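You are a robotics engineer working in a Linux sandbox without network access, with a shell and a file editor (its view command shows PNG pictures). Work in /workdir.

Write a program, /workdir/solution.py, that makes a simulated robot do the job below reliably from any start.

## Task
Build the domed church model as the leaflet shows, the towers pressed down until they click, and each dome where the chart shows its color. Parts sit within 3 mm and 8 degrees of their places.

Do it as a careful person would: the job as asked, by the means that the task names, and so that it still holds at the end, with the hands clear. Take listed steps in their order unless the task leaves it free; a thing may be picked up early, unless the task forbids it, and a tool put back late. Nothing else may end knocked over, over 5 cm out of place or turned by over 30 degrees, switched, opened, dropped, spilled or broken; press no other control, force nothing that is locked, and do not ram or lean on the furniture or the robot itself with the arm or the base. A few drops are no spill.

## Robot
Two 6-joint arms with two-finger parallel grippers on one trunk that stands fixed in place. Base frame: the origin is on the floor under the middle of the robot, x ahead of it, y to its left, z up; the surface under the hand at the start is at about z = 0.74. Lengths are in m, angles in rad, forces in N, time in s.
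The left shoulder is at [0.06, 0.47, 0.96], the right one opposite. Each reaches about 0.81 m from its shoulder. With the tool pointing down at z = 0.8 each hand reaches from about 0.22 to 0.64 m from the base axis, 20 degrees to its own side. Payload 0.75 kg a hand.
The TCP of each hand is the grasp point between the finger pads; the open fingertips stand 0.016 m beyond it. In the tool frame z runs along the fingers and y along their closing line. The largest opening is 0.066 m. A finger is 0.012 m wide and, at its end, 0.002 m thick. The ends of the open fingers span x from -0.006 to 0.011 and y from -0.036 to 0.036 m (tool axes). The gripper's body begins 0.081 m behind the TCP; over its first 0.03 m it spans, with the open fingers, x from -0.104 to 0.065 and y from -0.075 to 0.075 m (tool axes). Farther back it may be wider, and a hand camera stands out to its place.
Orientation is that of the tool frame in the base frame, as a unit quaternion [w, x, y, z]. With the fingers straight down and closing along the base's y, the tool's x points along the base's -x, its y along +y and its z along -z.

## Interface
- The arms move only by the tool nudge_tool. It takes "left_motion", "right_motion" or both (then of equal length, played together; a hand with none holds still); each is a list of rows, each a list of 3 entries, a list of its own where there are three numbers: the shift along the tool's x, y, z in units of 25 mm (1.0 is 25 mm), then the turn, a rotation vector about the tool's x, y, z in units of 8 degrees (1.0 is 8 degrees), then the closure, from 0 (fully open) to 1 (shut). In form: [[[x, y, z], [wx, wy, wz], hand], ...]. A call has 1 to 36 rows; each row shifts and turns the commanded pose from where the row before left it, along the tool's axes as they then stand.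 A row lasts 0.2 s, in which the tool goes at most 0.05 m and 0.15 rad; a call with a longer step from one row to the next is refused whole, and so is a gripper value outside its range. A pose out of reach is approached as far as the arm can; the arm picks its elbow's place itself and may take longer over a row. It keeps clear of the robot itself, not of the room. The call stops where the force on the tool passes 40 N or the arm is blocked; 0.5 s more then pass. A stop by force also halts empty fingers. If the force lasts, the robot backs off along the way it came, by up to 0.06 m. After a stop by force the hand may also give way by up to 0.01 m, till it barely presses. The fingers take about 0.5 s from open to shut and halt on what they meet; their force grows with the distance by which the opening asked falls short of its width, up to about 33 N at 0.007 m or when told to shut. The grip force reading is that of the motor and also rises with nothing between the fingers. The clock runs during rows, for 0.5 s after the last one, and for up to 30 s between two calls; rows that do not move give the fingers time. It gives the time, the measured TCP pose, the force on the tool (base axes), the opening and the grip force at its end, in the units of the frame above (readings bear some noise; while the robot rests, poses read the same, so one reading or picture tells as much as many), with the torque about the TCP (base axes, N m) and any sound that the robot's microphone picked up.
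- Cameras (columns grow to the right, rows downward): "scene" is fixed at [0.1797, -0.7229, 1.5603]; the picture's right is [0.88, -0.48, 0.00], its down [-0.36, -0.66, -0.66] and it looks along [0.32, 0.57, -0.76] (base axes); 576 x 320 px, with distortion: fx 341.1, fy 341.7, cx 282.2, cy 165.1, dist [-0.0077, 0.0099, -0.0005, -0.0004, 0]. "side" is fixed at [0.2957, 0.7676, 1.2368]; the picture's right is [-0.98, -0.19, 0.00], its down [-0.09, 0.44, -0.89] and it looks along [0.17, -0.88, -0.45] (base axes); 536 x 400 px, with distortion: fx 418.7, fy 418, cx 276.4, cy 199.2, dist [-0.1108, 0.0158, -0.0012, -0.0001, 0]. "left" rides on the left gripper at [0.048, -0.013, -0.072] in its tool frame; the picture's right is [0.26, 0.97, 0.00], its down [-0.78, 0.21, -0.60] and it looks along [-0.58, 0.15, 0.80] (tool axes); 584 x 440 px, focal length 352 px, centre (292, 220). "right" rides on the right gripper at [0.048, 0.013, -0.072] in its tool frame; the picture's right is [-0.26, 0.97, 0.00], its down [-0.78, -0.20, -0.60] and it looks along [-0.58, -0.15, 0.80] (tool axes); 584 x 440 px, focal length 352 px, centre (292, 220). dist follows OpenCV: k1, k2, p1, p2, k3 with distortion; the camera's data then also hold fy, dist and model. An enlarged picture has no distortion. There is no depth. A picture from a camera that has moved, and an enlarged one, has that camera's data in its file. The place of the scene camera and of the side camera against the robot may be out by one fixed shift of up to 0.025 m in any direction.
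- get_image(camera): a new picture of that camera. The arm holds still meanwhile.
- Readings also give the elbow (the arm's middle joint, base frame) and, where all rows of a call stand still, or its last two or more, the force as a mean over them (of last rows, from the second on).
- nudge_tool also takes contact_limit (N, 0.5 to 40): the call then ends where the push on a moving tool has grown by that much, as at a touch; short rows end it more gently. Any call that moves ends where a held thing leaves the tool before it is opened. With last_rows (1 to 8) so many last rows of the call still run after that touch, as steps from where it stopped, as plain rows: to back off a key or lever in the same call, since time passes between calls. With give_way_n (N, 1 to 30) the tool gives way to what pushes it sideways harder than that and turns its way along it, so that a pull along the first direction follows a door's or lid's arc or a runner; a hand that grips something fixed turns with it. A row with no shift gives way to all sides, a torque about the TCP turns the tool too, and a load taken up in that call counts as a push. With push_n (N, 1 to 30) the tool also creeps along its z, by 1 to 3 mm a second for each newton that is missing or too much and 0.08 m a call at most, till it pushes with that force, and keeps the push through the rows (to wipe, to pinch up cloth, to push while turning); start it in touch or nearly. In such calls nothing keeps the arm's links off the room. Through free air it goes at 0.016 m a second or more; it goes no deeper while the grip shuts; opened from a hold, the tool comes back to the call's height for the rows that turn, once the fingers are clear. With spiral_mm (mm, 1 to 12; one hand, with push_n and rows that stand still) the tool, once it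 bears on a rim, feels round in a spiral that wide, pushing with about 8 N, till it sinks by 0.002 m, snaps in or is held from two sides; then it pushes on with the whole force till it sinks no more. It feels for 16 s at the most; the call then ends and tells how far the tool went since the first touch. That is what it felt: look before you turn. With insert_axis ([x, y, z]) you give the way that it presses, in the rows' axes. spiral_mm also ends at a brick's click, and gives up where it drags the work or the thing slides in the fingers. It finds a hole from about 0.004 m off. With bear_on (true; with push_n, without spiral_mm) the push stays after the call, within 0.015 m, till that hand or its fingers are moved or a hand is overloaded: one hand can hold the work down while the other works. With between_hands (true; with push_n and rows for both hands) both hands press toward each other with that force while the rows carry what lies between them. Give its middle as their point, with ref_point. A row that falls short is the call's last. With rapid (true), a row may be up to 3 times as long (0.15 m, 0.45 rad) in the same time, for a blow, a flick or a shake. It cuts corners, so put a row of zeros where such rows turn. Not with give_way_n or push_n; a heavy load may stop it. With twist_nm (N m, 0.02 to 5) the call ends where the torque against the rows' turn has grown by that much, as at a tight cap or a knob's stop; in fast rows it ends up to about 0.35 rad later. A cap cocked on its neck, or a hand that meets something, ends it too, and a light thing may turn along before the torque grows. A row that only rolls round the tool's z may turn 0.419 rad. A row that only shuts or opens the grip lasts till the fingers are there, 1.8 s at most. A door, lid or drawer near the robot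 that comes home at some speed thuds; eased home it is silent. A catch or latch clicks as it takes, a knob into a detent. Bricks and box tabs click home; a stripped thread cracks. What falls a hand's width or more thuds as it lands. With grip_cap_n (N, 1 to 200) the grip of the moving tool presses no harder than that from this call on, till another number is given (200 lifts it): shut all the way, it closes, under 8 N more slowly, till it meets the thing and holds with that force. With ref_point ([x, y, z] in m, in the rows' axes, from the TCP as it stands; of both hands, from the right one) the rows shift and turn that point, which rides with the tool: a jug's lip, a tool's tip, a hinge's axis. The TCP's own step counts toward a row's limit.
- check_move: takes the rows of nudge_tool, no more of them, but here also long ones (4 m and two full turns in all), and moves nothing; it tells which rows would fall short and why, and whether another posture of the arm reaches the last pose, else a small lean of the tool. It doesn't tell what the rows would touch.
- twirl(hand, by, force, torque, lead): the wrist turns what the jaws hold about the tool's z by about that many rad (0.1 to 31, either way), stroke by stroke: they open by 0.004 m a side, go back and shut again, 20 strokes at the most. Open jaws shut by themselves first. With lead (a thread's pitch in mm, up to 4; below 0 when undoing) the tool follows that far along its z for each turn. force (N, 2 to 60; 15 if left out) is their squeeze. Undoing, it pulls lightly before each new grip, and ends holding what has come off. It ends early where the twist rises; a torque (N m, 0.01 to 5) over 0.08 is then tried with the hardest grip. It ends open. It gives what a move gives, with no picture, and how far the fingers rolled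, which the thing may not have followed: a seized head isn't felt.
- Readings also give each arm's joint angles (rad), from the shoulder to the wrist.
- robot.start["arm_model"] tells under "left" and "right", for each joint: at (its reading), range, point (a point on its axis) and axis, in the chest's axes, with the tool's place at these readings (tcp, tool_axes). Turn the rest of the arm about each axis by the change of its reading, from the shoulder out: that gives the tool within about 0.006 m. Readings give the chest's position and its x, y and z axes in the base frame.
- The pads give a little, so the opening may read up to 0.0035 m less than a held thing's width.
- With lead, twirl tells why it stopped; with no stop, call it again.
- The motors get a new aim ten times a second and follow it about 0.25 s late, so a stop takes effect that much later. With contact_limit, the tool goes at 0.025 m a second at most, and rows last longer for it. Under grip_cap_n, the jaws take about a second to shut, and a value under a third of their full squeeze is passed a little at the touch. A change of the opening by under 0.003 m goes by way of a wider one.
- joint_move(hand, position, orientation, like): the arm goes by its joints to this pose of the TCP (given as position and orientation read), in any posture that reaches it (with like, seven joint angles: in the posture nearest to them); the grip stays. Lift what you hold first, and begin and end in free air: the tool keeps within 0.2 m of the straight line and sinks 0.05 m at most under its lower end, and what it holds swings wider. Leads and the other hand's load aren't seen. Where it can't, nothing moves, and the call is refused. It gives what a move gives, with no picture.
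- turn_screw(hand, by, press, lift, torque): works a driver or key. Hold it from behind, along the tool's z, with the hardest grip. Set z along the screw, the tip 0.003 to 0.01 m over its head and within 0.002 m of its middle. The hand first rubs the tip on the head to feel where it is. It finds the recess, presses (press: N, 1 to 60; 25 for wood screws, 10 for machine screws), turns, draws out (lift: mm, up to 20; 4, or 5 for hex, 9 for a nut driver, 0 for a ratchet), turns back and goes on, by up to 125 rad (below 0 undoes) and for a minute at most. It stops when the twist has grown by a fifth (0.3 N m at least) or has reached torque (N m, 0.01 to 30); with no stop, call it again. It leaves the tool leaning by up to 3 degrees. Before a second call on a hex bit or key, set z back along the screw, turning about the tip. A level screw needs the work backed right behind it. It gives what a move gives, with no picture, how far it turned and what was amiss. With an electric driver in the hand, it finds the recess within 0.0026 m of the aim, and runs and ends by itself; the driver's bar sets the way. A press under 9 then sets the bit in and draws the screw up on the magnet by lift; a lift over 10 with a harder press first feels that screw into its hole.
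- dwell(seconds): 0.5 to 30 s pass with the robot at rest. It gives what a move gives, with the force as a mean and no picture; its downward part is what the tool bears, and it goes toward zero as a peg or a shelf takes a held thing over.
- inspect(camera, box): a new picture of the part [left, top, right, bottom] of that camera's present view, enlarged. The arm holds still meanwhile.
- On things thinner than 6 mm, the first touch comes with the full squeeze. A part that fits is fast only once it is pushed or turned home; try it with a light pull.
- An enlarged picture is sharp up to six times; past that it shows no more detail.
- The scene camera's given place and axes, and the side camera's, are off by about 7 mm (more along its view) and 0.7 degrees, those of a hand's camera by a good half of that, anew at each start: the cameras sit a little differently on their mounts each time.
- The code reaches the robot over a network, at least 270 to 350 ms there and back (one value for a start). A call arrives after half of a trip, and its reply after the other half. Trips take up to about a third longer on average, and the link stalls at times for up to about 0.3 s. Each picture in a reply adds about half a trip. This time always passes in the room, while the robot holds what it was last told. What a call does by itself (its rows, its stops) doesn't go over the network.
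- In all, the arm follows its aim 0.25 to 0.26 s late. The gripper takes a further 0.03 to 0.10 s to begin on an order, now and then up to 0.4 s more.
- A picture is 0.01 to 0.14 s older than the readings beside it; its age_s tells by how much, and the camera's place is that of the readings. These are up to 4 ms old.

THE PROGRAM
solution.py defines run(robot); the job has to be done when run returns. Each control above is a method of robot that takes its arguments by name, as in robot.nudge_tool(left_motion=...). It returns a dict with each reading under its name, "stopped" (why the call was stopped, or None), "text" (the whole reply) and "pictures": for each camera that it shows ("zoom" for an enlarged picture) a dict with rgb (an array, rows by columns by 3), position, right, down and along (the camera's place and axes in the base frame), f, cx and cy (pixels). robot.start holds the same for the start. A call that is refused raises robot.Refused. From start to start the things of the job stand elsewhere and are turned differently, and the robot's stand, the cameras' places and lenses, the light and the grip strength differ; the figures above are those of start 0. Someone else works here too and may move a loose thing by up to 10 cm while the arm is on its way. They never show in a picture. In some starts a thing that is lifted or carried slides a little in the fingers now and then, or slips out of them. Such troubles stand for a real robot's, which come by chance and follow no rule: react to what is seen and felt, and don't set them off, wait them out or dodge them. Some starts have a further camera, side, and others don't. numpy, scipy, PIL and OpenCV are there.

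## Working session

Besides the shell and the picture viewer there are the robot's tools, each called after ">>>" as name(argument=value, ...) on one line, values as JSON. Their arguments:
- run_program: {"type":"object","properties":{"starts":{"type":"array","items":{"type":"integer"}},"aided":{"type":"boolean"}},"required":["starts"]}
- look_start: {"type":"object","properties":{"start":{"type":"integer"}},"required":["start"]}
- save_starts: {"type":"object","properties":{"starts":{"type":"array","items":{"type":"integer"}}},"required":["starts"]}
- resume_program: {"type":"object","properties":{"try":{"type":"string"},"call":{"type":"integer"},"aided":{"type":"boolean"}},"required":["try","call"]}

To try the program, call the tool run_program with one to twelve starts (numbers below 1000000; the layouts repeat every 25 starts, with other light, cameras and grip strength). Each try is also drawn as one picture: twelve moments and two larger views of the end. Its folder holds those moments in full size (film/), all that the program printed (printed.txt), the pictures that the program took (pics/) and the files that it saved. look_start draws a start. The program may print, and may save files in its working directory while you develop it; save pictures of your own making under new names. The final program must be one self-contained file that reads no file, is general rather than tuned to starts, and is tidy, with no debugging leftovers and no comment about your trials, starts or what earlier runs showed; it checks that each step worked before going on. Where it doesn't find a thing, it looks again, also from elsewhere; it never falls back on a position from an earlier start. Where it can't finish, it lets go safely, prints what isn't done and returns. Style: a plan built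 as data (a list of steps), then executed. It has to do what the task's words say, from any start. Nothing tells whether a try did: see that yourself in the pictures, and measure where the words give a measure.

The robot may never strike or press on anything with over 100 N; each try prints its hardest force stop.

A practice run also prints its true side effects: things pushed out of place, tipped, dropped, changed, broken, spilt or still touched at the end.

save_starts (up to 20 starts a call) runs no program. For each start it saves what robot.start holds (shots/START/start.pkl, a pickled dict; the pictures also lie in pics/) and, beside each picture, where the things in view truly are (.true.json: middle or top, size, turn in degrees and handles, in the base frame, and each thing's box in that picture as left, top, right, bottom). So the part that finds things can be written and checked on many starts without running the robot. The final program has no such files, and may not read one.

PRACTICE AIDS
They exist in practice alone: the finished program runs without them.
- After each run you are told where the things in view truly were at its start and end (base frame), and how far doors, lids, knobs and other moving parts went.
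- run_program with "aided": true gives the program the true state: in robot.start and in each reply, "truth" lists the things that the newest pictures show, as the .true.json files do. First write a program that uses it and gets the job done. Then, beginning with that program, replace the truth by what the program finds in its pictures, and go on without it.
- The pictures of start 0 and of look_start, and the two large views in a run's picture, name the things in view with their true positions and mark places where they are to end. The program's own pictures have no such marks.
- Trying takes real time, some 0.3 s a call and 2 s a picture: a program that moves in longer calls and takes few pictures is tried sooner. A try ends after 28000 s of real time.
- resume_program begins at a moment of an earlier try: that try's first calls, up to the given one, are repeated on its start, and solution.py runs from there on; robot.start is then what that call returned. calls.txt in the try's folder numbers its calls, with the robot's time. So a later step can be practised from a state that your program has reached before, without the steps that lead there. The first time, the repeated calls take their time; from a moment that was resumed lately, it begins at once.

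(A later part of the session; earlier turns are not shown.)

```bash
cd /workdir && cat src/65_scene.py src/70_moves.py
```

```text
# ---------------------------------------------------------------------------
# The plan, and what stands where
# ---------------------------------------------------------------------------

Step = namedtuple("Step", "kind site peg")  # the site in the base's axes, and its peg's height (mm)


def on_deck(kind, column, row, *below):
    """Columns run from left to right and rows from the steps to the back, as on the chart."""
    x, y = DECK_MIDDLE + PEG_PITCH * np.array([column, row])
    return Step(kind, (x, y, DECK_TOP + sum(KINDS[name].seat for name in below)), 9 if below else 12)


# The leaflet's stages; the order within a stage is free.
PLAN = [
    [on_deck("short tower", column, row) for column, row in ((-1, -1), (1, -1), (-1, 1), (1, 1))],
    [on_deck("tall tower", column, row) for column, row in ((0, -1), (-1, 0), (1, 0), (0, 1))],
    [on_deck("central tower", 0, 0)],
    [on_deck("purple dome", -1, -1, "short tower"), on_deck("pink dome", 1, -1, "short tower"),
     on_deck("yellow dome", -1, 1, "short tower"), on_deck("teal dome", 1, 1, "short tower")],
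    [on_deck("orange dome", 0, -1, "tall tower"), on_deck("green dome", -1, 0, "tall tower"),
     on_deck("blue dome", 1, 0, "tall tower"), on_deck("red dome", 0, 1, "tall tower")],
    [on_deck("tent spire", 0, 0, "central tower")],
    [Step("tree", (*TREE_SPOT, PLAZA_TOP), 12), on_deck("gold dome", 0, 0, "central tower", "tent spire")],
]
STEPS = [step for stage in PLAN for step in stage]

Part = namedtuple("Part", "kind frame")


def site_in_base(step):
    return upright(np.array(step.site) * MM, np.pi / 8)


class Scene(namedtuple("Scene", "base built loose clutter table_edge easel_foot")):
    """The base's pose, the steps done, the loose parts, and what else is on the table."""

    def site(self, step):
        return self.base @ site_in_base(step)

    def model(self):
        return [(BASE, ALONE)] + [(KINDS[step.kind].solids, site_in_base(step)) for step in self.built]

    def things(self):
        return ([(solids, self.base @ place) for solids, place in self.model()]
                + [(KINDS[part.kind].solids, part.frame) for part in self.loose])

    def without(self, part):
        return self._replace(loose=tuple(other for other in self.loose if other is not part))

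    def with_part(self, part):
        return self._replace(loose=self.loose + (part,))

    def with_steps(self, steps):
        return self._replace(built=self.built + tuple(steps))

    def columns(self):
        """Upright cylinders (x, y, top, radius) that hold everything but the base and the easels."""
        columns = [(x, y, TABLE_Z + 0.055, 0.028) for x, y, _ in self.clutter]
        columns += [(*self.site(step)[:3, 3] + UP * step.peg * MM, 0.008)
                    for step in STEPS if step.peg == 12 and step not in self.built]
        for name, frame in list(self.loose) + [(step.kind, self.site(step)) for step in self.built]:
            kind, tilt = KINDS[name], tilt_of(frame)
            shoulder = kind.seat or kind.height - 12
            levels = [(shoulder, kind.radius), (kind.height, 6)]
            if tilt > 10 * DEG:
                levels += [(shoulder * share, kind.radius) for share in (0, 0.33, 0.67)]
            columns += [(*carry(frame, UP * z * MM) + UP * radius * MM * np.sin(tilt), radius * MM)
                        for z, radius in levels]
        return np.array(columns)

    def distance(self, points):
        """How far points are from everything on the table (m)."""
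        x, y, z = np.moveaxis(np.float32(points), -1, 0)
        foot = self.easel_foot[np.clip((y - MAP_YS[0]) / CELL, 0, len(MAP_YS) - 1).astype(int)]
        nearest = np.minimum(z - TABLE_Z, np.maximum(0.9 * (foot - x) + 0.38 * (z - TABLE_Z), z - 1.02))
        within = carry(inverse(self.base), points)
        for middle, half, top in ((0, (127.5, 116.5), PLAZA_TOP), (DECK_MIDDLE, 97, DECK_TOP),
                                  ((DECK_MIDDLE[0], -100), (26, 12), 31)):
            beside = (np.abs(within[..., :2] / MM - middle) - half).max(-1) * MM
            nearest = np.minimum(nearest, np.maximum(beside, within[..., 2] - top * MM))
        for cx, cy, top, radius in self.columns():
            low = (z < top + 0.03) & (np.abs(x - cx) < 0.055)
            beside = np.hypot(x[low] - cx, y[low] - cy) - radius
            nearest[low] = np.minimum(nearest[low], np.maximum(beside, z[low] - top))
        return nearest
# ---------------------------------------------------------------------------
# Choosing grips and ways
# ---------------------------------------------------------------------------

LEANS = np.arange(-20, 56, 5) * DEG
FINGER_ROOM = 0.014  # how much wider than a part the fingers open
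DETOUR = 1.0  # what it costs to set a part down and take it anew

Hold = namedtuple("Hold", "hand take put cost")  # take, put: the tool's pose in the part's axes


def lattice(xs, ys, zs):
    return list(itertools.product(*(np.linspace(low, high, int((high - low) / 19) + 2)
                                    for low, high in (xs, ys, zs))))


def hand_spheres(hand, opening):
    """Spheres (x, y, z, radius) in the tool's axes that outline the hand."""
    body = (lattice((-20, 18), (-75, 75), (-95, -77)) + lattice((-38, 25), (-33, 33), (-125, -107))
            + lattice((-120, -66), (-22, 22), (-113, -95))
            + lattice((41, 65), np.array([-12, 12]) - 15 * SIDE[hand], (-94, -70)))
    edges = [solid.corners[:4] * (1 - share) + solid.corners[4:] * share
             for solid in finger_solids(opening) for share in (0, 0.1, 0.2, 0.35, 0.5, 0.65, 0.8, 1, 1.1)]
    fingers = np.vstack([np.vstack([corners, corners[1::2].mean(0)]) for corners in edges])
    wrist = [(0, 0, z, 42) for z in (-160, -190, -220)]
    return np.vstack([np.c_[body, np.full(len(body), 4)], np.c_[fingers, np.zeros(len(fingers))], wrist]) * MM


def part_spheres(kind, held):
    """Spheres in the tool's axes that outline a part held at this pose."""
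    points = [np.vstack([ring(kind.radius * 0.8, z), UP * z]) for z in np.linspace(0, kind.height * 0.7, 3)]
    return np.c_[carry(held, np.vstack(points) * MM), np.full(27, 0.002)]


def clearance(scene, tools, joints, spheres):
    """For each tool pose, the least distance of the hand and the forearm from the scene."""
    points = spheres[:, :3] @ tools[:, :3, :3].swapaxes(1, 2) + tools[:, None, :3, 3]
    back = -arm_direction(joints[:, 0], joints[:, 1] + joints[:, 2])
    wrist = tools[:, :3, 3] - tools[:, :3, 2] * WRIST_TO_TCP
    forearm = wrist[:, None] + back[:, None] * np.arange(0.03, 0.25, 0.03)[:, None]
    radii = np.r_[spheres[:, 3], np.full(forearm.shape[1], 0.036)]
    return (scene.distance(np.concatenate([points, forearm], 1)) - radii).min(1)


def grip_opening(kind):
    return kind.grip_width * MM + FINGER_ROOM


def grip(kind, heading, lean):
    """The tool's pose in the part's axes."""
    rotation = pointing(heading, lean)
    pad = np.array([3, 0, 14 if kind.sided else 10]) * MM
    return pose(UP * kind.grip_height * MM - rotation @ pad, rotation)


@functools.cache
def grips(name):
    kind = KINDS[name]
    headings = np.arange(0, 360, 45 if kind.sided else 15) * DEG
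    return np.array([[grip(kind, heading, lean) for heading in headings] for lean in LEANS])


class Planner:
    def __init__(self, calibration):
        self.calibration = calibration

    def options(self, scene, name, frame, fitting=False):
        """For each hand and lean, the best grip on a part at this pose, and its cost."""
        choices, costs = grips(name), []
        tools = (frame @ choices).reshape(-1, 4, 4)
        above = tools + np.outer(np.r_[UP * (0.03 if fitting else 0.012), 0], [0, 0, 0, 1])
        lean = np.arccos(np.clip(-tools[:, 2, 2], -1, 1))
        for hand in HANDS:
            joints = self.calibration.joints_for(hand, tools)
            room = np.minimum(leeway(joints), leeway(self.calibration.joints_for(hand, above)))
            good = np.flatnonzero((room > 0) & (np.abs(tools[:, 2, 1]) < 0.3))
            gap = clearance(scene, tools[good], joints[good], hand_spheres(hand, grip_opening(KINDS[name])))
            askew = wrap(np.arctan2(-tools[good, 0, 1], tools[good, 1, 1]) - joints[good, 0])
            cost = np.full(len(tools), np.inf)
            cost[good] = ((lean[good] / ((32 if fitting else 60) * DEG)) ** 2 + 0.15 * askew ** 2
                          + 0.5 * np.exp(-room[good] / 0.08) + 0.15 * (tools[good, 2, 0] < -0.01)
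                          + np.where(gap > 0.002, 4 * np.exp(-gap / 0.004), np.inf))
            costs.append(cost.reshape(choices.shape[:2]))
        costs = np.array(costs)
        return choices[np.arange(len(LEANS)), costs.argmin(2)], costs.min(2)

    @staticmethod
    def join(taking, putting):
        """The best hold that serves both for taking a part and for putting it down."""
        total = taking[1] + putting[1]
        best = np.unravel_index(total.argmin(), total.shape)
        return Hold(HANDS[best[0]], taking[0][best], putting[0][best], total[best])

    def free_spots(self, scene, count=10):
        """Open places on the table that both hands reach, well apart from each other."""
        spots = np.array([(x, y, TABLE_Z) for x in np.arange(scene.table_edge + 0.035, 0.56, 0.01)
                          for y in np.arange(-0.25, 0.251, 0.01)])
        level = scene.columns()
        room = (np.linalg.norm(spots[:, None, :2] - level[:, :2], axis=2) - level[:, 3]).min(1)
        far = np.max([np.linalg.norm(spots - SHOULDER[hand], axis=1) for hand in HANDS], 0)
        merit = np.minimum(room, 0.06) - 0.3 * np.maximum(far - 0.6, 0)
        merit[(room < 0.028) | over_base(scene.base, spots, 0.028)] = -np.inf
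        merit[over_base(scene.base, spots, 0.05)] -= 0.01
        while count and merit.max() > -np.inf:
            spot = spots[merit.argmax()]
            merit[np.linalg.norm(spots - spot, axis=1) < 0.035] = -np.inf
            count -= 1
            yield spot

    def by_way_of_table(self, scene, part, putting, later):
        """The best way to set the part down elsewhere first: total cost, hold and pose."""
        taking = self.options(scene.without(part), *part)
        best = np.inf, None, None
        for spot in self.free_spots(scene.without(part)):
            frame = upright(spot, np.pi / 8)
            there = self.options(scene.without(part), part.kind, frame)
            again = there if later is scene else self.options(later.without(part), part.kind, frame)
            hold = self.join(taking, there)
            best = min(best, (hold.cost + self.join(again, putting).cost, hold, frame), key=lambda way: way[0])
        return best

    def next_move(self, scene, todo):
        """The part to move next, the hold, and the step or the pose on the table that it goes to."""
        putting = {step: self.options(scene, step.kind, scene.site(step), True) for step in todo}

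        def urgency(step):
            crowded = scene.with_steps(other for other in todo if other is not step)
            last = self.options(crowded, step.kind, scene.site(step), True)[1].min()
            return min(last, 50) - 0.9 * min(putting[step][1].min(), 50)

        step = max(todo, key=urgency)
        alike = [other for other in todo if other.kind == step.kind]
        parts = [part for part in scene.loose if part.kind == step.kind]
        if len(parts) < len(alike):
            raise Trouble(f"no {step.kind} is in sight")
        taking = [self.options(scene.without(part), *part) for part in parts]
        costs = [[min(self.join(take, putting[other]).cost, take[1].min() + putting[other][1].min() + DETOUR, 50)
                  for take in taking] for other in alike]
        chosen = linear_sum_assignment(costs)[1][alike.index(step)]
        part, hold = parts[chosen], self.join(taking[chosen], putting[step])
        if hold.cost > taking[chosen][1].min() + putting[step][1].min() + DETOUR:
            cost, first_hold, frame = self.by_way_of_table(scene, part, putting[step], scene)
            if cost + DETOUR < hold.cost:
                return part, first_hold, frame
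        if hold.cost == np.inf:
            raise Trouble(f"no grip gets the {step.kind} to its place")
        return part, hold, step

    def within_reach(self, hand, tool, inward=0.0):
        """The pose, drawn towards the shoulder by at least `inward`, and as far as the arm needs."""
        direction = unit((SHOULDER[hand] - tool[:3, 3]) * (1, 1, 0))
        tools = np.tile(tool, (120, 1, 1))
        tools[:, :3, 3] += np.outer(inward + 0.002 * np.arange(120), direction)
        return tools[np.argmax(leeway(self.calibration.joints_for(hand, tools)) >= 0)]

    def ascent(self, hand, tool, height, inward):
        """Joint vectors that lift the tool to this height and then draw it in."""
        rise = max(height - tool[2, 3], 0)
        lifted = [shifted(tool, UP * z) for z in np.linspace(0, rise, int(rise / 0.015) + 2)]
        tools = [self.within_reach(hand, frame) for frame in lifted]
        tools += [self.within_reach(hand, lifted[-1], pull) for pull in np.arange(inward, 0, -0.03)[::-1]]
        return self.calibration.joints_for(hand, np.array(tools))

    def route(self, scene, hand, start, goal, spheres):
        """The lowest clear way between two tool poses: up, across and down, as joint vectors."""
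        def gaps(joints):
            tools = np.array([self.calibration.true_tool(hand, angles) for angles in joints])
            return clearance(scene, tools, joints, spheres)

        best = -np.inf, None
        lowest = min(start[2, 3], goal[2, 3])
        for height, inward in itertools.product(np.arange(lowest, max(lowest, 1.13) + 0.01, 0.025), (0, 0.06, 0.12)):
            up, down = (self.ascent(hand, tool, height, inward) for tool in (start, goal))
            if leeway(np.vstack([up, down])).min() < -0.001:
                continue
            across = np.linspace(up[-1], down[-1], int(np.abs(up[-1] - down[-1]).max() / 0.04) + 2)
            margin = min(gaps(across).min() - 0.024,
                         *(gap.min() - min(gap[0] - 0.003, 0.015) for gap in (gaps(up), gaps(down))))
            if margin > best[0]:
                best = margin, (up[1:], across[-1:], down[-2::-1])
            if margin >= 0:
                break
        if best[0] < -0.012:
            raise Trouble("there is no clear way for the hand")
        return best[1]
```

```bash
cd /workdir && cat src/80_build.py; cat dev/trace.py; cat dev/lib2.py; cat dev/build.sh
```

```text
# ---------------------------------------------------------------------------
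# Doing the work
# ---------------------------------------------------------------------------

# Where the left hand looks from: x, y, heading and lean (degrees); the right hand mirrors it
LOOKOUTS = [(0.30, 0.05, 0, -10), (0.30, 0.28, 0, -15), (0.40, 0.18, 70, 0), (0.48, 0.24, 0, -5),
            (0.42, 0.40, -60, 0), (0.55, 0.42, -110, 0), (0.52, 0.50, 0, -12), (0.30, 0.52, 0, -15)]


def lookout(hand, x, y, heading, lean):
    return pose([x, y * SIDE[hand], 1.05], pointing(heading * DEG * SIDE[hand], lean * DEG))


def aligned(frame, target, sided):
    """The target's pose, turned about its axis to be as near to the frame as the part's shape allows."""
    turn = target[:3, :3].T @ frame[:3, :3]
    spin = np.arctan2(turn[1, 0] - turn[0, 1], turn[0, 0] + turn[1, 1])
    return target @ upright(np.zeros(3), spin - wrap(spin, np.pi / 4) if sided else spin)


class Builder:
    def __init__(self, robot):
        self.calibration = Calibration(robot.start)
        self.arms = {hand: Arm(robot, hand, self.calibration) for hand in HANDS}
        self.planner = Planner(self.calibration)
        self.scene = None
        self.busy = "right"  # the hand that is not parked
        self.load = None  # the part in that hand, with its pose in the tool's axes

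    @property
    def arm(self):
        return self.arms[self.busy]

    # --- getting about ---

    def go(self, tool):
        arm = self.arm
        if self.scene is None:
            return arm.follow([arm.joints_for(tool)])
        spheres = hand_spheres(arm.hand, arm.opening())
        if self.load:
            spheres = np.vstack([spheres, part_spheres(KINDS[self.load.kind], self.load.frame)])
        for leg in self.planner.route(self.scene, arm.hand, arm.tool(), tool, spheres):
            if np.abs(leg - arm.joints()).max() > 0.01:
                arm.follow(leg)

    def use(self, hand):
        if hand != self.busy:
            self.go(lookout(self.busy, *LOOKOUTS[-1]))
            self.busy = hand

    def above(self, tool, height):
        return self.planner.within_reach(self.busy, shifted(tool, UP * height))

    def rise(self, height):
        tool = self.arm.tool()
        self.arm.follow(self.planner.ascent(self.busy, tool, tool[2, 3] + height, 0)[1:], 0.025)

    # --- taking stock ---

    def look_around(self):
        views = []
        for hand in HANDS:
            self.use(hand)
            self.arm.set_opening(FULL_OPENING)
            for place in LOOKOUTS[::SIDE[hand]]:
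                self.go(lookout(hand, *place))
                views.append(self.arm.look())
        return views

    def reframe(self, views):
        self.calibration.solve(6)
        for view in views:
            view.frame = self.calibration.camera(view.hand, view.joints)

    def calibrate(self, views):
        """Fits the arms' hidden errors to what they saw of their fingers, the base and the parts."""
        calibration = self.calibration
        own = {hand: [view for view in views if view.hand == hand] for hand in HANDS}
        for hand in HANDS:
            fingers = find_jaws(own[hand], spread(6 * MM, 0.6 * DEG)).frame
            calibration.mount[hand] = inverse(fingers)
            calibration.mount_prior[hand] = inverse(fingers), spread(1.5 * MM, 0.35 * DEG)
            for view in own[hand]:
                view.foreground, view.hidden = [(view.foreground[0][0], fingers)], None
                view.frame = calibration.camera(hand, view.joints)
        fits = find_base(views)
        if {view.hand for view, _ in fits} != set(HANDS):
            raise Trouble("the base is not in sight")
        calibration.add(on_table(fits[0][0].frame @ fits[0][1].frame), fits)
        self.reframe(views)
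        base = calibration.stands[0]
        for name, spot in find_parts(views, small_things(views, base), [step.kind for step in STEPS])[0]:
            calibration.add(*measure_part(views, name, spot))
        self.reframe(views)
        for hand in HANDS:
            for view in own[hand]:
                view.foreground = [(view.foreground[0][0], inverse(calibration.mount[hand]))]
            fingers = find_jaws(own[hand], spread(3 * MM, 0.1 * DEG)).frame
            calibration.jaws[hand] = calibration.mount[hand] @ fingers
            calibration.mount[hand] = inverse(fingers)
        return on_table(calibration.stands[0])

    def take_stock(self):
        views = self.look_around()
        if self.scene is None:
            base, built = self.calibrate(views), ()
            limits = table_limits(views, base)
        else:
            base, built, limits = self.scene.base, self.scene.built, self.scene[-2:]
        names = [step.kind for step in STEPS if step not in built]
        found, others = find_parts(views, small_things(views, base), names)
        loose = tuple(Part(name, measure_part(views, name, spot)[0]) for name, spot in found)
        self.scene = Scene(base, built, loose, [spot for spot in others if spot[0] > 0.3], *limits)

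    # --- measuring at close range ---

    def see_part(self, part, doubt):
        """The part as it stands before the open hand."""
        view, kind = self.arm.look(), KINDS[part.kind]
        fit = fit_standing(view, kind, part.frame, self.scene.things(), doubt)
        frame = view.frame @ fit.frame
        if fit.score < 0.22 or unlikeness(view, kind, frame) > 0.7:
            raise Trouble(f"the {part.kind} is not where it was")
        return Part(part.kind, aligned(part.frame, frame, kind.sided))

    def see_load(self, view):
        """Measures how the part lies in the fingers."""
        kind, held = KINDS[self.load.kind], self.load.frame
        play = 0.8 * DEG if kind.sided else 2.5 * DEG
        pivot = lever(-held[:3, 2] * kind.grip_height * MM)
        covariance = pivot @ spread([2.5 * MM, 0.6 * MM, 2.5 * MM], [play, 4 * DEG, play]) @ pivot.T
        mount = self.calibration.mount[self.busy]
        axes = turned_axes(mount[:3, :3].T)
        fit = view.fit([(kind.solids, ALONE)], inverse(mount) @ held, axes @ covariance @ axes.T,
                       [(solids, inverse(view.frame) @ frame) for solids, frame in self.scene.things()],
                       levels=(8, 4, 2, 1))
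        if fit.score < 0.18:
            raise Trouble(f"the {self.load.kind} is not seen in the fingers")
        self.load = Part(self.load.kind, mount @ fit.frame)

    def see_site(self, view, step, site, doubt):
        """Measures where the step's site is, from the whole model round it."""
        others = [(KINDS[part.kind].solids, part.frame) for part in self.scene.loose]
        if self.load:
            others.append((KINDS[self.load.kind].solids, self.arm.tool() @ self.load.frame))
        model = [(solids, inverse(site_in_base(step)) @ place) for solids, place in self.scene.model()]
        fit = fit_in_room(view, model, site, spread(doubt, [0.4 * DEG, 0.4 * DEG, doubt / 0.2]), others,
                          levels=(4, 2, 1) if doubt > 2 * MM else (2, 1))
        if fit.score < 0.2:
            raise Trouble("the base is not where it was")
        site = view.frame @ fit.frame
        self.scene = self.scene._replace(base=on_table(on_table(site) @ inverse(site_in_base(step))))
        return site

    # --- handling ---

    def check_grip(self):
        if abs(self.arm.opening() + 0.0015 - KINDS[self.load.kind].grip_width * MM) > 0.005:
            raise Trouble(f"the {self.load.kind} is not in the fingers")

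    def pick(self, part, hold):
        self.use(hold.hand)
        arm, kind, scene = self.arm, KINDS[part.kind], self.scene
        arm.set_opening(grip_opening(kind), rest=1)
        self.go(self.above(part.frame @ hold.take, kind.height * MM - kind.grip_height * MM + 0.035))
        self.scene = scene.without(part)
        try:
            part = self.see_part(part, 5 * MM)
            arm.slide(self.above(part.frame @ hold.take, 0.025))
            arm.slide(self.above(part.frame @ hold.take, 0.01), 0.008)
            part = self.see_part(part, 2 * MM)
            arm.creep(shifted(part.frame @ hold.take, UP * 0.004))
            arm.creep(part.frame @ hold.take)
        except Trouble:
            self.scene = scene
            raise
        held = inverse(arm.tool()) @ part.frame
        arm.set_opening(kind.grip_width * MM + 0.003, rest=2)
        arm.set_opening(0, rest=5)
        self.load = Part(part.kind, shifted(held, [0, -carry(held, UP * kind.grip_height * MM)[1], 0]))
        self.check_grip()
        self.rise(0.03)
        self.check_grip()

    def carrying(self, target, height=0.0):
        """The tool's pose that puts the load this high above the target."""
        frame = aligned(self.arm.tool() @ self.load.frame, target, KINDS[self.load.kind].sided)
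        return frame @ pose(UP * height) @ inverse(self.load.frame)

    def offset_from(self, target):
        return (inverse(target) @ self.arm.tool() @ self.load.frame)[:3, 3]

    def let_go(self):
        self.arm.set_opening(self.arm.opening() + FINGER_ROOM + 0.001)
        self.load = None

    def set_down(self, hold, frame):
        arm, name = self.arm, self.load.kind
        self.go(self.above(frame @ hold.put, 0.04))
        self.check_grip()
        self.see_load(arm.look())
        arm.slide(self.carrying(frame, 0.012), 0.008)
        arm.creep(self.carrying(frame, 0.005))
        trail = arm.trail()
        arm.creep(self.carrying(frame, -0.003))
        arm.relax(trail)
        part = Part(name, on_table(arm.tool() @ self.load.frame))
        self.let_go()
        self.rise(KINDS[name].height * MM - KINDS[name].grip_height * MM + 0.025)
        self.scene = self.scene.with_part(self.see_part(part, 3 * MM))

    def sight_on(self, step, site, doubt):
        self.check_grip()
        view = self.arm.look()
        self.see_load(view)
        return self.see_site(view, step, site, doubt)

    def thread(self, step, site):
        """Lowers the load half way onto its peg, with a new aim whenever it lands on top."""
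        arm, peg = self.arm, step.peg * MM
        for _ in range(6):
            arm.creep(self.carrying(site, peg + 0.007))
            site = self.sight_on(step, site, 1.2 * MM)
            arm.creep(self.carrying(site, peg + 0.004))
            arm.creep(self.carrying(site, peg + 0.002))
            trail = arm.trail()
            arm.creep(self.carrying(site, peg - 0.0055))
            if self.offset_from(site)[2] < peg - 0.003:
                return site, trail
            arm.relax(trail)
            arm.slide(self.above(self.carrying(site), peg + 0.014), 0.008)
        raise Trouble(f"the {step.kind} does not go onto its peg")

    def mount(self, hold, step):
        arm, kind, site = self.arm, KINDS[step.kind], self.scene.site(step)
        self.go(self.above(site @ hold.put, step.peg * MM + 0.045))
        site = self.sight_on(step, site, 4 * MM)
        arm.slide(self.above(self.carrying(site), step.peg * MM + 0.016), 0.012)
        arm.heard = ""
        site, trail = self.thread(step, site)
        arm.creep(self.carrying(site))
        for _ in range(6 if kind.sided else 1):
            if "snap" not in arm.heard:
                arm.press(4)
        arm.relax(trail)
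        self.let_go()
        self.rise(kind.height * MM - kind.grip_height * MM + 0.02)
        self.scene = self.scene.with_steps([step])

    def build(self):
        self.take_stock()
        for stage in PLAN:
            while todo := [step for step in stage if step not in self.scene.built]:
                part, hold, goal = self.planner.next_move(self.scene, todo)
                self.pick(part, hold)
                if isinstance(goal, Step):
                    self.mount(hold, goal)
                else:
                    self.set_down(hold, goal)


def run(robot):
    try:
        Builder(robot).build()
    except Trouble as trouble:
        print("Not done:", trouble)


# ---- tracing (development only)
import pickle,time,traceback
np.set_printoptions(precision=1,suppress=True,linewidth=220)
_L=[]; _S={'n':-1,'b':None,'fits':[]}
def _plain(sc): return sc and (sc.base,[STEPS.index(s) for s in sc.built],[tuple(p) for p in sc.loose],sc.clutter,sc.table_edge,sc.easel_foot)
def _say(*a): print('%4.0f'%max(x.reply['t'] for x in _S['b'].arms.values()),*a,flush=True)
def _tw(a,b):
    e=twist_between(a,b); return '(%.1f %.1f %.1f|%.1f %.1f %.1f)'%(*e[:3]/MM,*e[3:]/DEG)
def _wrap(cls,name,after=None,before=None):
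    f=getattr(cls,name)
    def g(self,*a,**k):
        m=before(self,*a,**k) if before else None
        r=f(self,*a,**k)
        if after: after(self,m,r,*a,**k)
        return r
    setattr(cls,name,g)
def _view(self,m,v,P):
    b=_S['b']; _S['n']+=1
    _L.append(dict(n=_S['n'],hand=self.hand,jpg=cv2.imencode('.png',P['rgb'])[1],lens=(P['f'],P['cx'],P['cy']),white=np.median(P['rgb'].reshape(-1,3)[::50]/np.maximum(v.colour.reshape(-1,3)[::50],1e-3),0),frame=v.frame,joints=v.joints,opening=self.opening(),
        mount=self.calibration.mount[self.hand],scene=_plain(b.scene),load=b.load and tuple(b.load),calls=[]))
_wrap(Arm,'view_of',_view)
def _look(self):
    r=self.robot.get_image(camera=self.hand); v=self.view_of(r['pictures'][self.hand]); _L[-1]['truth']=r.get('truth'); return v
Arm.look=_look
_wrap(View,'fit',lambda s,m,r,*a,**k:_S['fits'].append(r))
_wrap(Builder,'__init__',before=lambda s,*a:_S.update(b=s))
def _sp(s,m,r,part,doubt):
    _say('  #%d part'%_S['n'],_tw(part.frame,r.frame),'s%.2f'%max(f.score for f in _S['fits'][-(3 if KINDS[part.kind].sided else 1):])); _L[-1]['calls'].append(('part',tuple(part),r.frame))
_wrap(Builder,'see_part',_sp)
def _sl(s,m,r,view):
    _say('  #%d load'%_S['n'],_tw(m.frame,s.load.frame),'s%.2f w%.1f'%(_S['fits'][-1].score,s.arm.opening()/MM)); _L[-1]['calls'].append(('load',tuple(m),s.load.frame))
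_wrap(Builder,'see_load',_sl,lambda s,v:s.load)
def _ss(s,m,r,view,step,site,doubt):
    _say('  #%d site'%_S['n'],_tw(site,r),'s%.2f'%_S['fits'][-1].score); _L[-1]['calls'].append(('site',STEPS.index(step),site,doubt,r))
_wrap(Builder,'see_site',_ss)
_F=lambda s:'F%s %s'%(np.round(s.reply[s.hand+'_ft_force']).astype(int),s.reply.get('heard') or '')
_wrap(Arm,'creep',lambda s,m,r,T:_say('    creep %.0f'%((T[2,3]-m[2,3])/MM),_tw(T,s.tool()),_F(s)),lambda s,T:s.tool())
_wrap(Arm,'slide',lambda s,m,r,T,*a:_say('    slide',_tw(T,s.tool()),_F(s)))
_wrap(Arm,'press',lambda s,m,r,f:_say('    press',f,_tw(m,s.tool()),_F(s)),lambda s,f:s.tool())
_wrap(Arm,'relax',lambda s,m,r,f:_say('    relax',_tw(m,s.tool()),_F(s)),lambda s,f:s.tool())
_wrap(Builder,'let_go',lambda s,m,r:_say('    open',_tw(m,s.arm.tool()),_F(s.arm)),lambda s:s.arm.tool())
_wrap(Builder,'go',lambda s,m,r,T:s.scene and _say('    go',_tw(T,s.arm.tool()),s.arm.reply.get('heard') or ''))
_wrap(Builder,'pick',None,lambda s,p,h:_say('PICK',p.kind,(p.frame[:2,3]/MM).round(),h.hand,'lean %.0f cost %.1f'%(-np.arctan2(h.take[0,2]*0+(inverse(h.take)[0,2]),-inverse(h.take)[2,2])/DEG,h.cost)))
_wrap(Builder,'mount',None,lambda s,h,st:_say('MOUNT',st.kind,(s.scene.site(st)[:3,3]/MM).round()))
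_wrap(Builder,'set_down',None,lambda s,h,F:_say('SET DOWN',(F[:2,3]/MM).round()))
_wrap(Builder,'take_stock',lambda s,m,r:_say('STOCK base',(s.scene.base[:2,3]/MM).round(),'%.0f'%(yaw_of(s.scene.base)/DEG),len(s.scene.loose),'parts',len(s.scene.clutter),'clutter; jaws',*[_tw(ALONE,j) for j in s.calibration.jaws.values()]))
_T=Trouble.__init__
def _ti(s,*a): _T(s,*a); _say('TROUBLE',*a,'#%d'%_S['n'],'last scores',[round(float(f.score),2) for f in _S['fits'][-3:]])
Trouble.__init__=_ti
_run=run
def run(robot):
    import sys; out=sys.stdout; sys.stdout=open('trace.txt','w'); t0=time.time()
    try: _run(robot)
    except Exception: traceback.print_exc(file=sys.stdout); raise
    finally:
        sys.stdout.close(); sys.stdout=out; b=_S['b']
        pickle.dump((_L,b.calibration.__dict__|{'sightings':[]}),open('log.pkl','wb'))
        T=open('trace.txt').read().split('\n')
        print('built',b.scene and len(b.scene.built),'pics',len(_L),'real %.0fs'%(time.time()-t0),*[l for l in T if 'TROUBLE' in l or 'Not done' in l][-4:],sep=' ')
import sys,os,pickle,time,glob,json
sys.path.insert(0,'/workdir/dev')
for f in sorted(glob.glob('/workdir/src/*.py')):
    exec(compile(open(f).read(),f,'exec'))
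np.set_printoptions(precision=3,suppress=True,linewidth=200)
def load_log(run):
    out=[]
    for e in pickle.load(open(f'/workdir/runs/{run}/log.pkl','rb')):
        if e[0]=='skip': continue
        tag,h,r,P,tw=e; P=dict(P); P['rgb']=cv2.imdecode(P['rgb'],-1); out.append((tag,h,r,P,tw))
    return out
def load_start(n): return pickle.load(open(f'/workdir/shots/{n}/start.pkl','rb'))
def tile(ims,cols,path='/workdir/pics/m.png',scale=1.0):
    ims=[cv2.resize(i,None,fx=scale,fy=scale,interpolation=cv2.INTER_AREA) if scale!=1 else i for i in ims]
    h=max(i.shape[0] for i in ims); w=max(i.shape[1] for i in ims)
    out=np.zeros((h*((len(ims)+cols-1)//cols),w*cols,3),np.uint8)
    for k,i in enumerate(ims): out[k//cols*h:k//cols*h+i.shape[0],k%cols*w:k%cols*w+i.shape[1]]=i
    cv2.imwrite(path,out[:,:,::-1])
def u8(a,gain=(182,165,140)): return np.clip(a*gain,0,255).astype(np.uint8)
def overlay(view,things,crop=True,size=(584,440),margin=10):
    lens=view.lens
    if crop:
        lo,hi=lens.window(np.vstack([carry(things[0][1],s.corners*MM) for s in things[0][0]]),margin)
        c=(lo+hi)/2; k=min(size[0]/max((hi-lo)[0],1),size[1]/max((hi-lo)[1],1))
    else: c=lens.size/2; k=size[0]/lens.size[0]
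    M=np.array([[k,0,size[0]/2-k*c[0]],[0,k,size[1]/2-k*c[1]]])
    im=cv2.warpAffine(view.colour,M,size,flags=cv2.INTER_CUBIC)
    L=Lens(lens.f*k,*(M@np.r_[lens.centre,1]),*size)
    d=draw(L,list(things)+view.foreground,view.frame[2,:3])
    a,b=u8(im),u8(d.colour)
    e=cv2.Canny(b,40,80)>0
    o=a.copy(); o[e]=(0,255,255)
    return a,o,b
class FakeRobot:
    def __init__(s,start): s.start=start
def replay(run):
    n=int(run.split('start')[1]); st=load_start(n); c=Calibration(st); rb=FakeRobot(st); A={h:Arm(rb,h,c) for h in HANDS}; V=[]
    for tag,h,r,P,tw in load_log(run):
        A[h].reply=r; v=A[h].view_of(P); v.tag=tag; V.append(v)
    return st,c,A,V
RUNS=[os.path.basename(p) for p in sorted(glob.glob('/workdir/runs/01[89]_start*'))]
def truth(n):
    d={}
    for f in glob.glob(f'/workdir/shots/{n}/pics/*.true.json'):
        j=json.load(open(f)); j=j if isinstance(j,list) else j['things']
        for t in j: d[(t['name'],tuple(np.round(t['centre'],3)))]=t
    return list(d.values())
def cmap(a): return cv2.applyColorMap(np.uint8(np.clip(a[::-1,::-1],0,1)*255),cv2.COLORMAP_VIRIDIS)[:,:,::-1]
def load_run(run):
    L,cd=pickle.load(open(f'/workdir/runs/{run}/log.pkl','rb'))[:2]; c=Calibration.__new__(Calibration); c.__dict__=cd; return L,c
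def view_from(e):
    rgb=cv2.imdecode(e['jpg'],-1); f,cx,cy=e['lens']
    v=View((rgb/e['white']).astype(np.float32),Lens(f,cx-.5,cy-.5,rgb.shape[1],rgb.shape[0]),e['frame'],[(finger_solids(e['opening']),inverse(e['mount']))])
    v.hand,v.joints,v.bare=e['hand'],e['joints'],bare_table(v); return v
def scene_from(e):
    s=e['scene']; return s and Scene(s[0],tuple(STEPS[i] for i in s[1]),tuple(Part(*p) for p in s[2]),*s[3:])
def things_of(e):
    "things in the camera's axes as measured in this picture"
    sc=scene_from(e); C=inverse(e['frame']); first=[]; load=e['load']
    for c in e['calls']:
        if c[0]=='load': load=(c[1][0],c[2])
        if c[0]=='site': sc=sc._replace(base=c[-1]@inverse(site_in_base(STEPS[c[1]])))
        if c[0]=='part': first.append((KINDS[c[1][0]].solids,C@c[2]))
    if load: first.insert(0,(KINDS[load[0]].solids,inverse(e['mount'])@load[1]))
    return first+[(s,C@f) for s,f in sc.things()]
#!/bin/bash
# usage: dev/build.sh extra files...
cd /workdir; cat src/*.py "$@" > solution.py; python -c "import ast;ast.parse(open('solution.py').read())"
```

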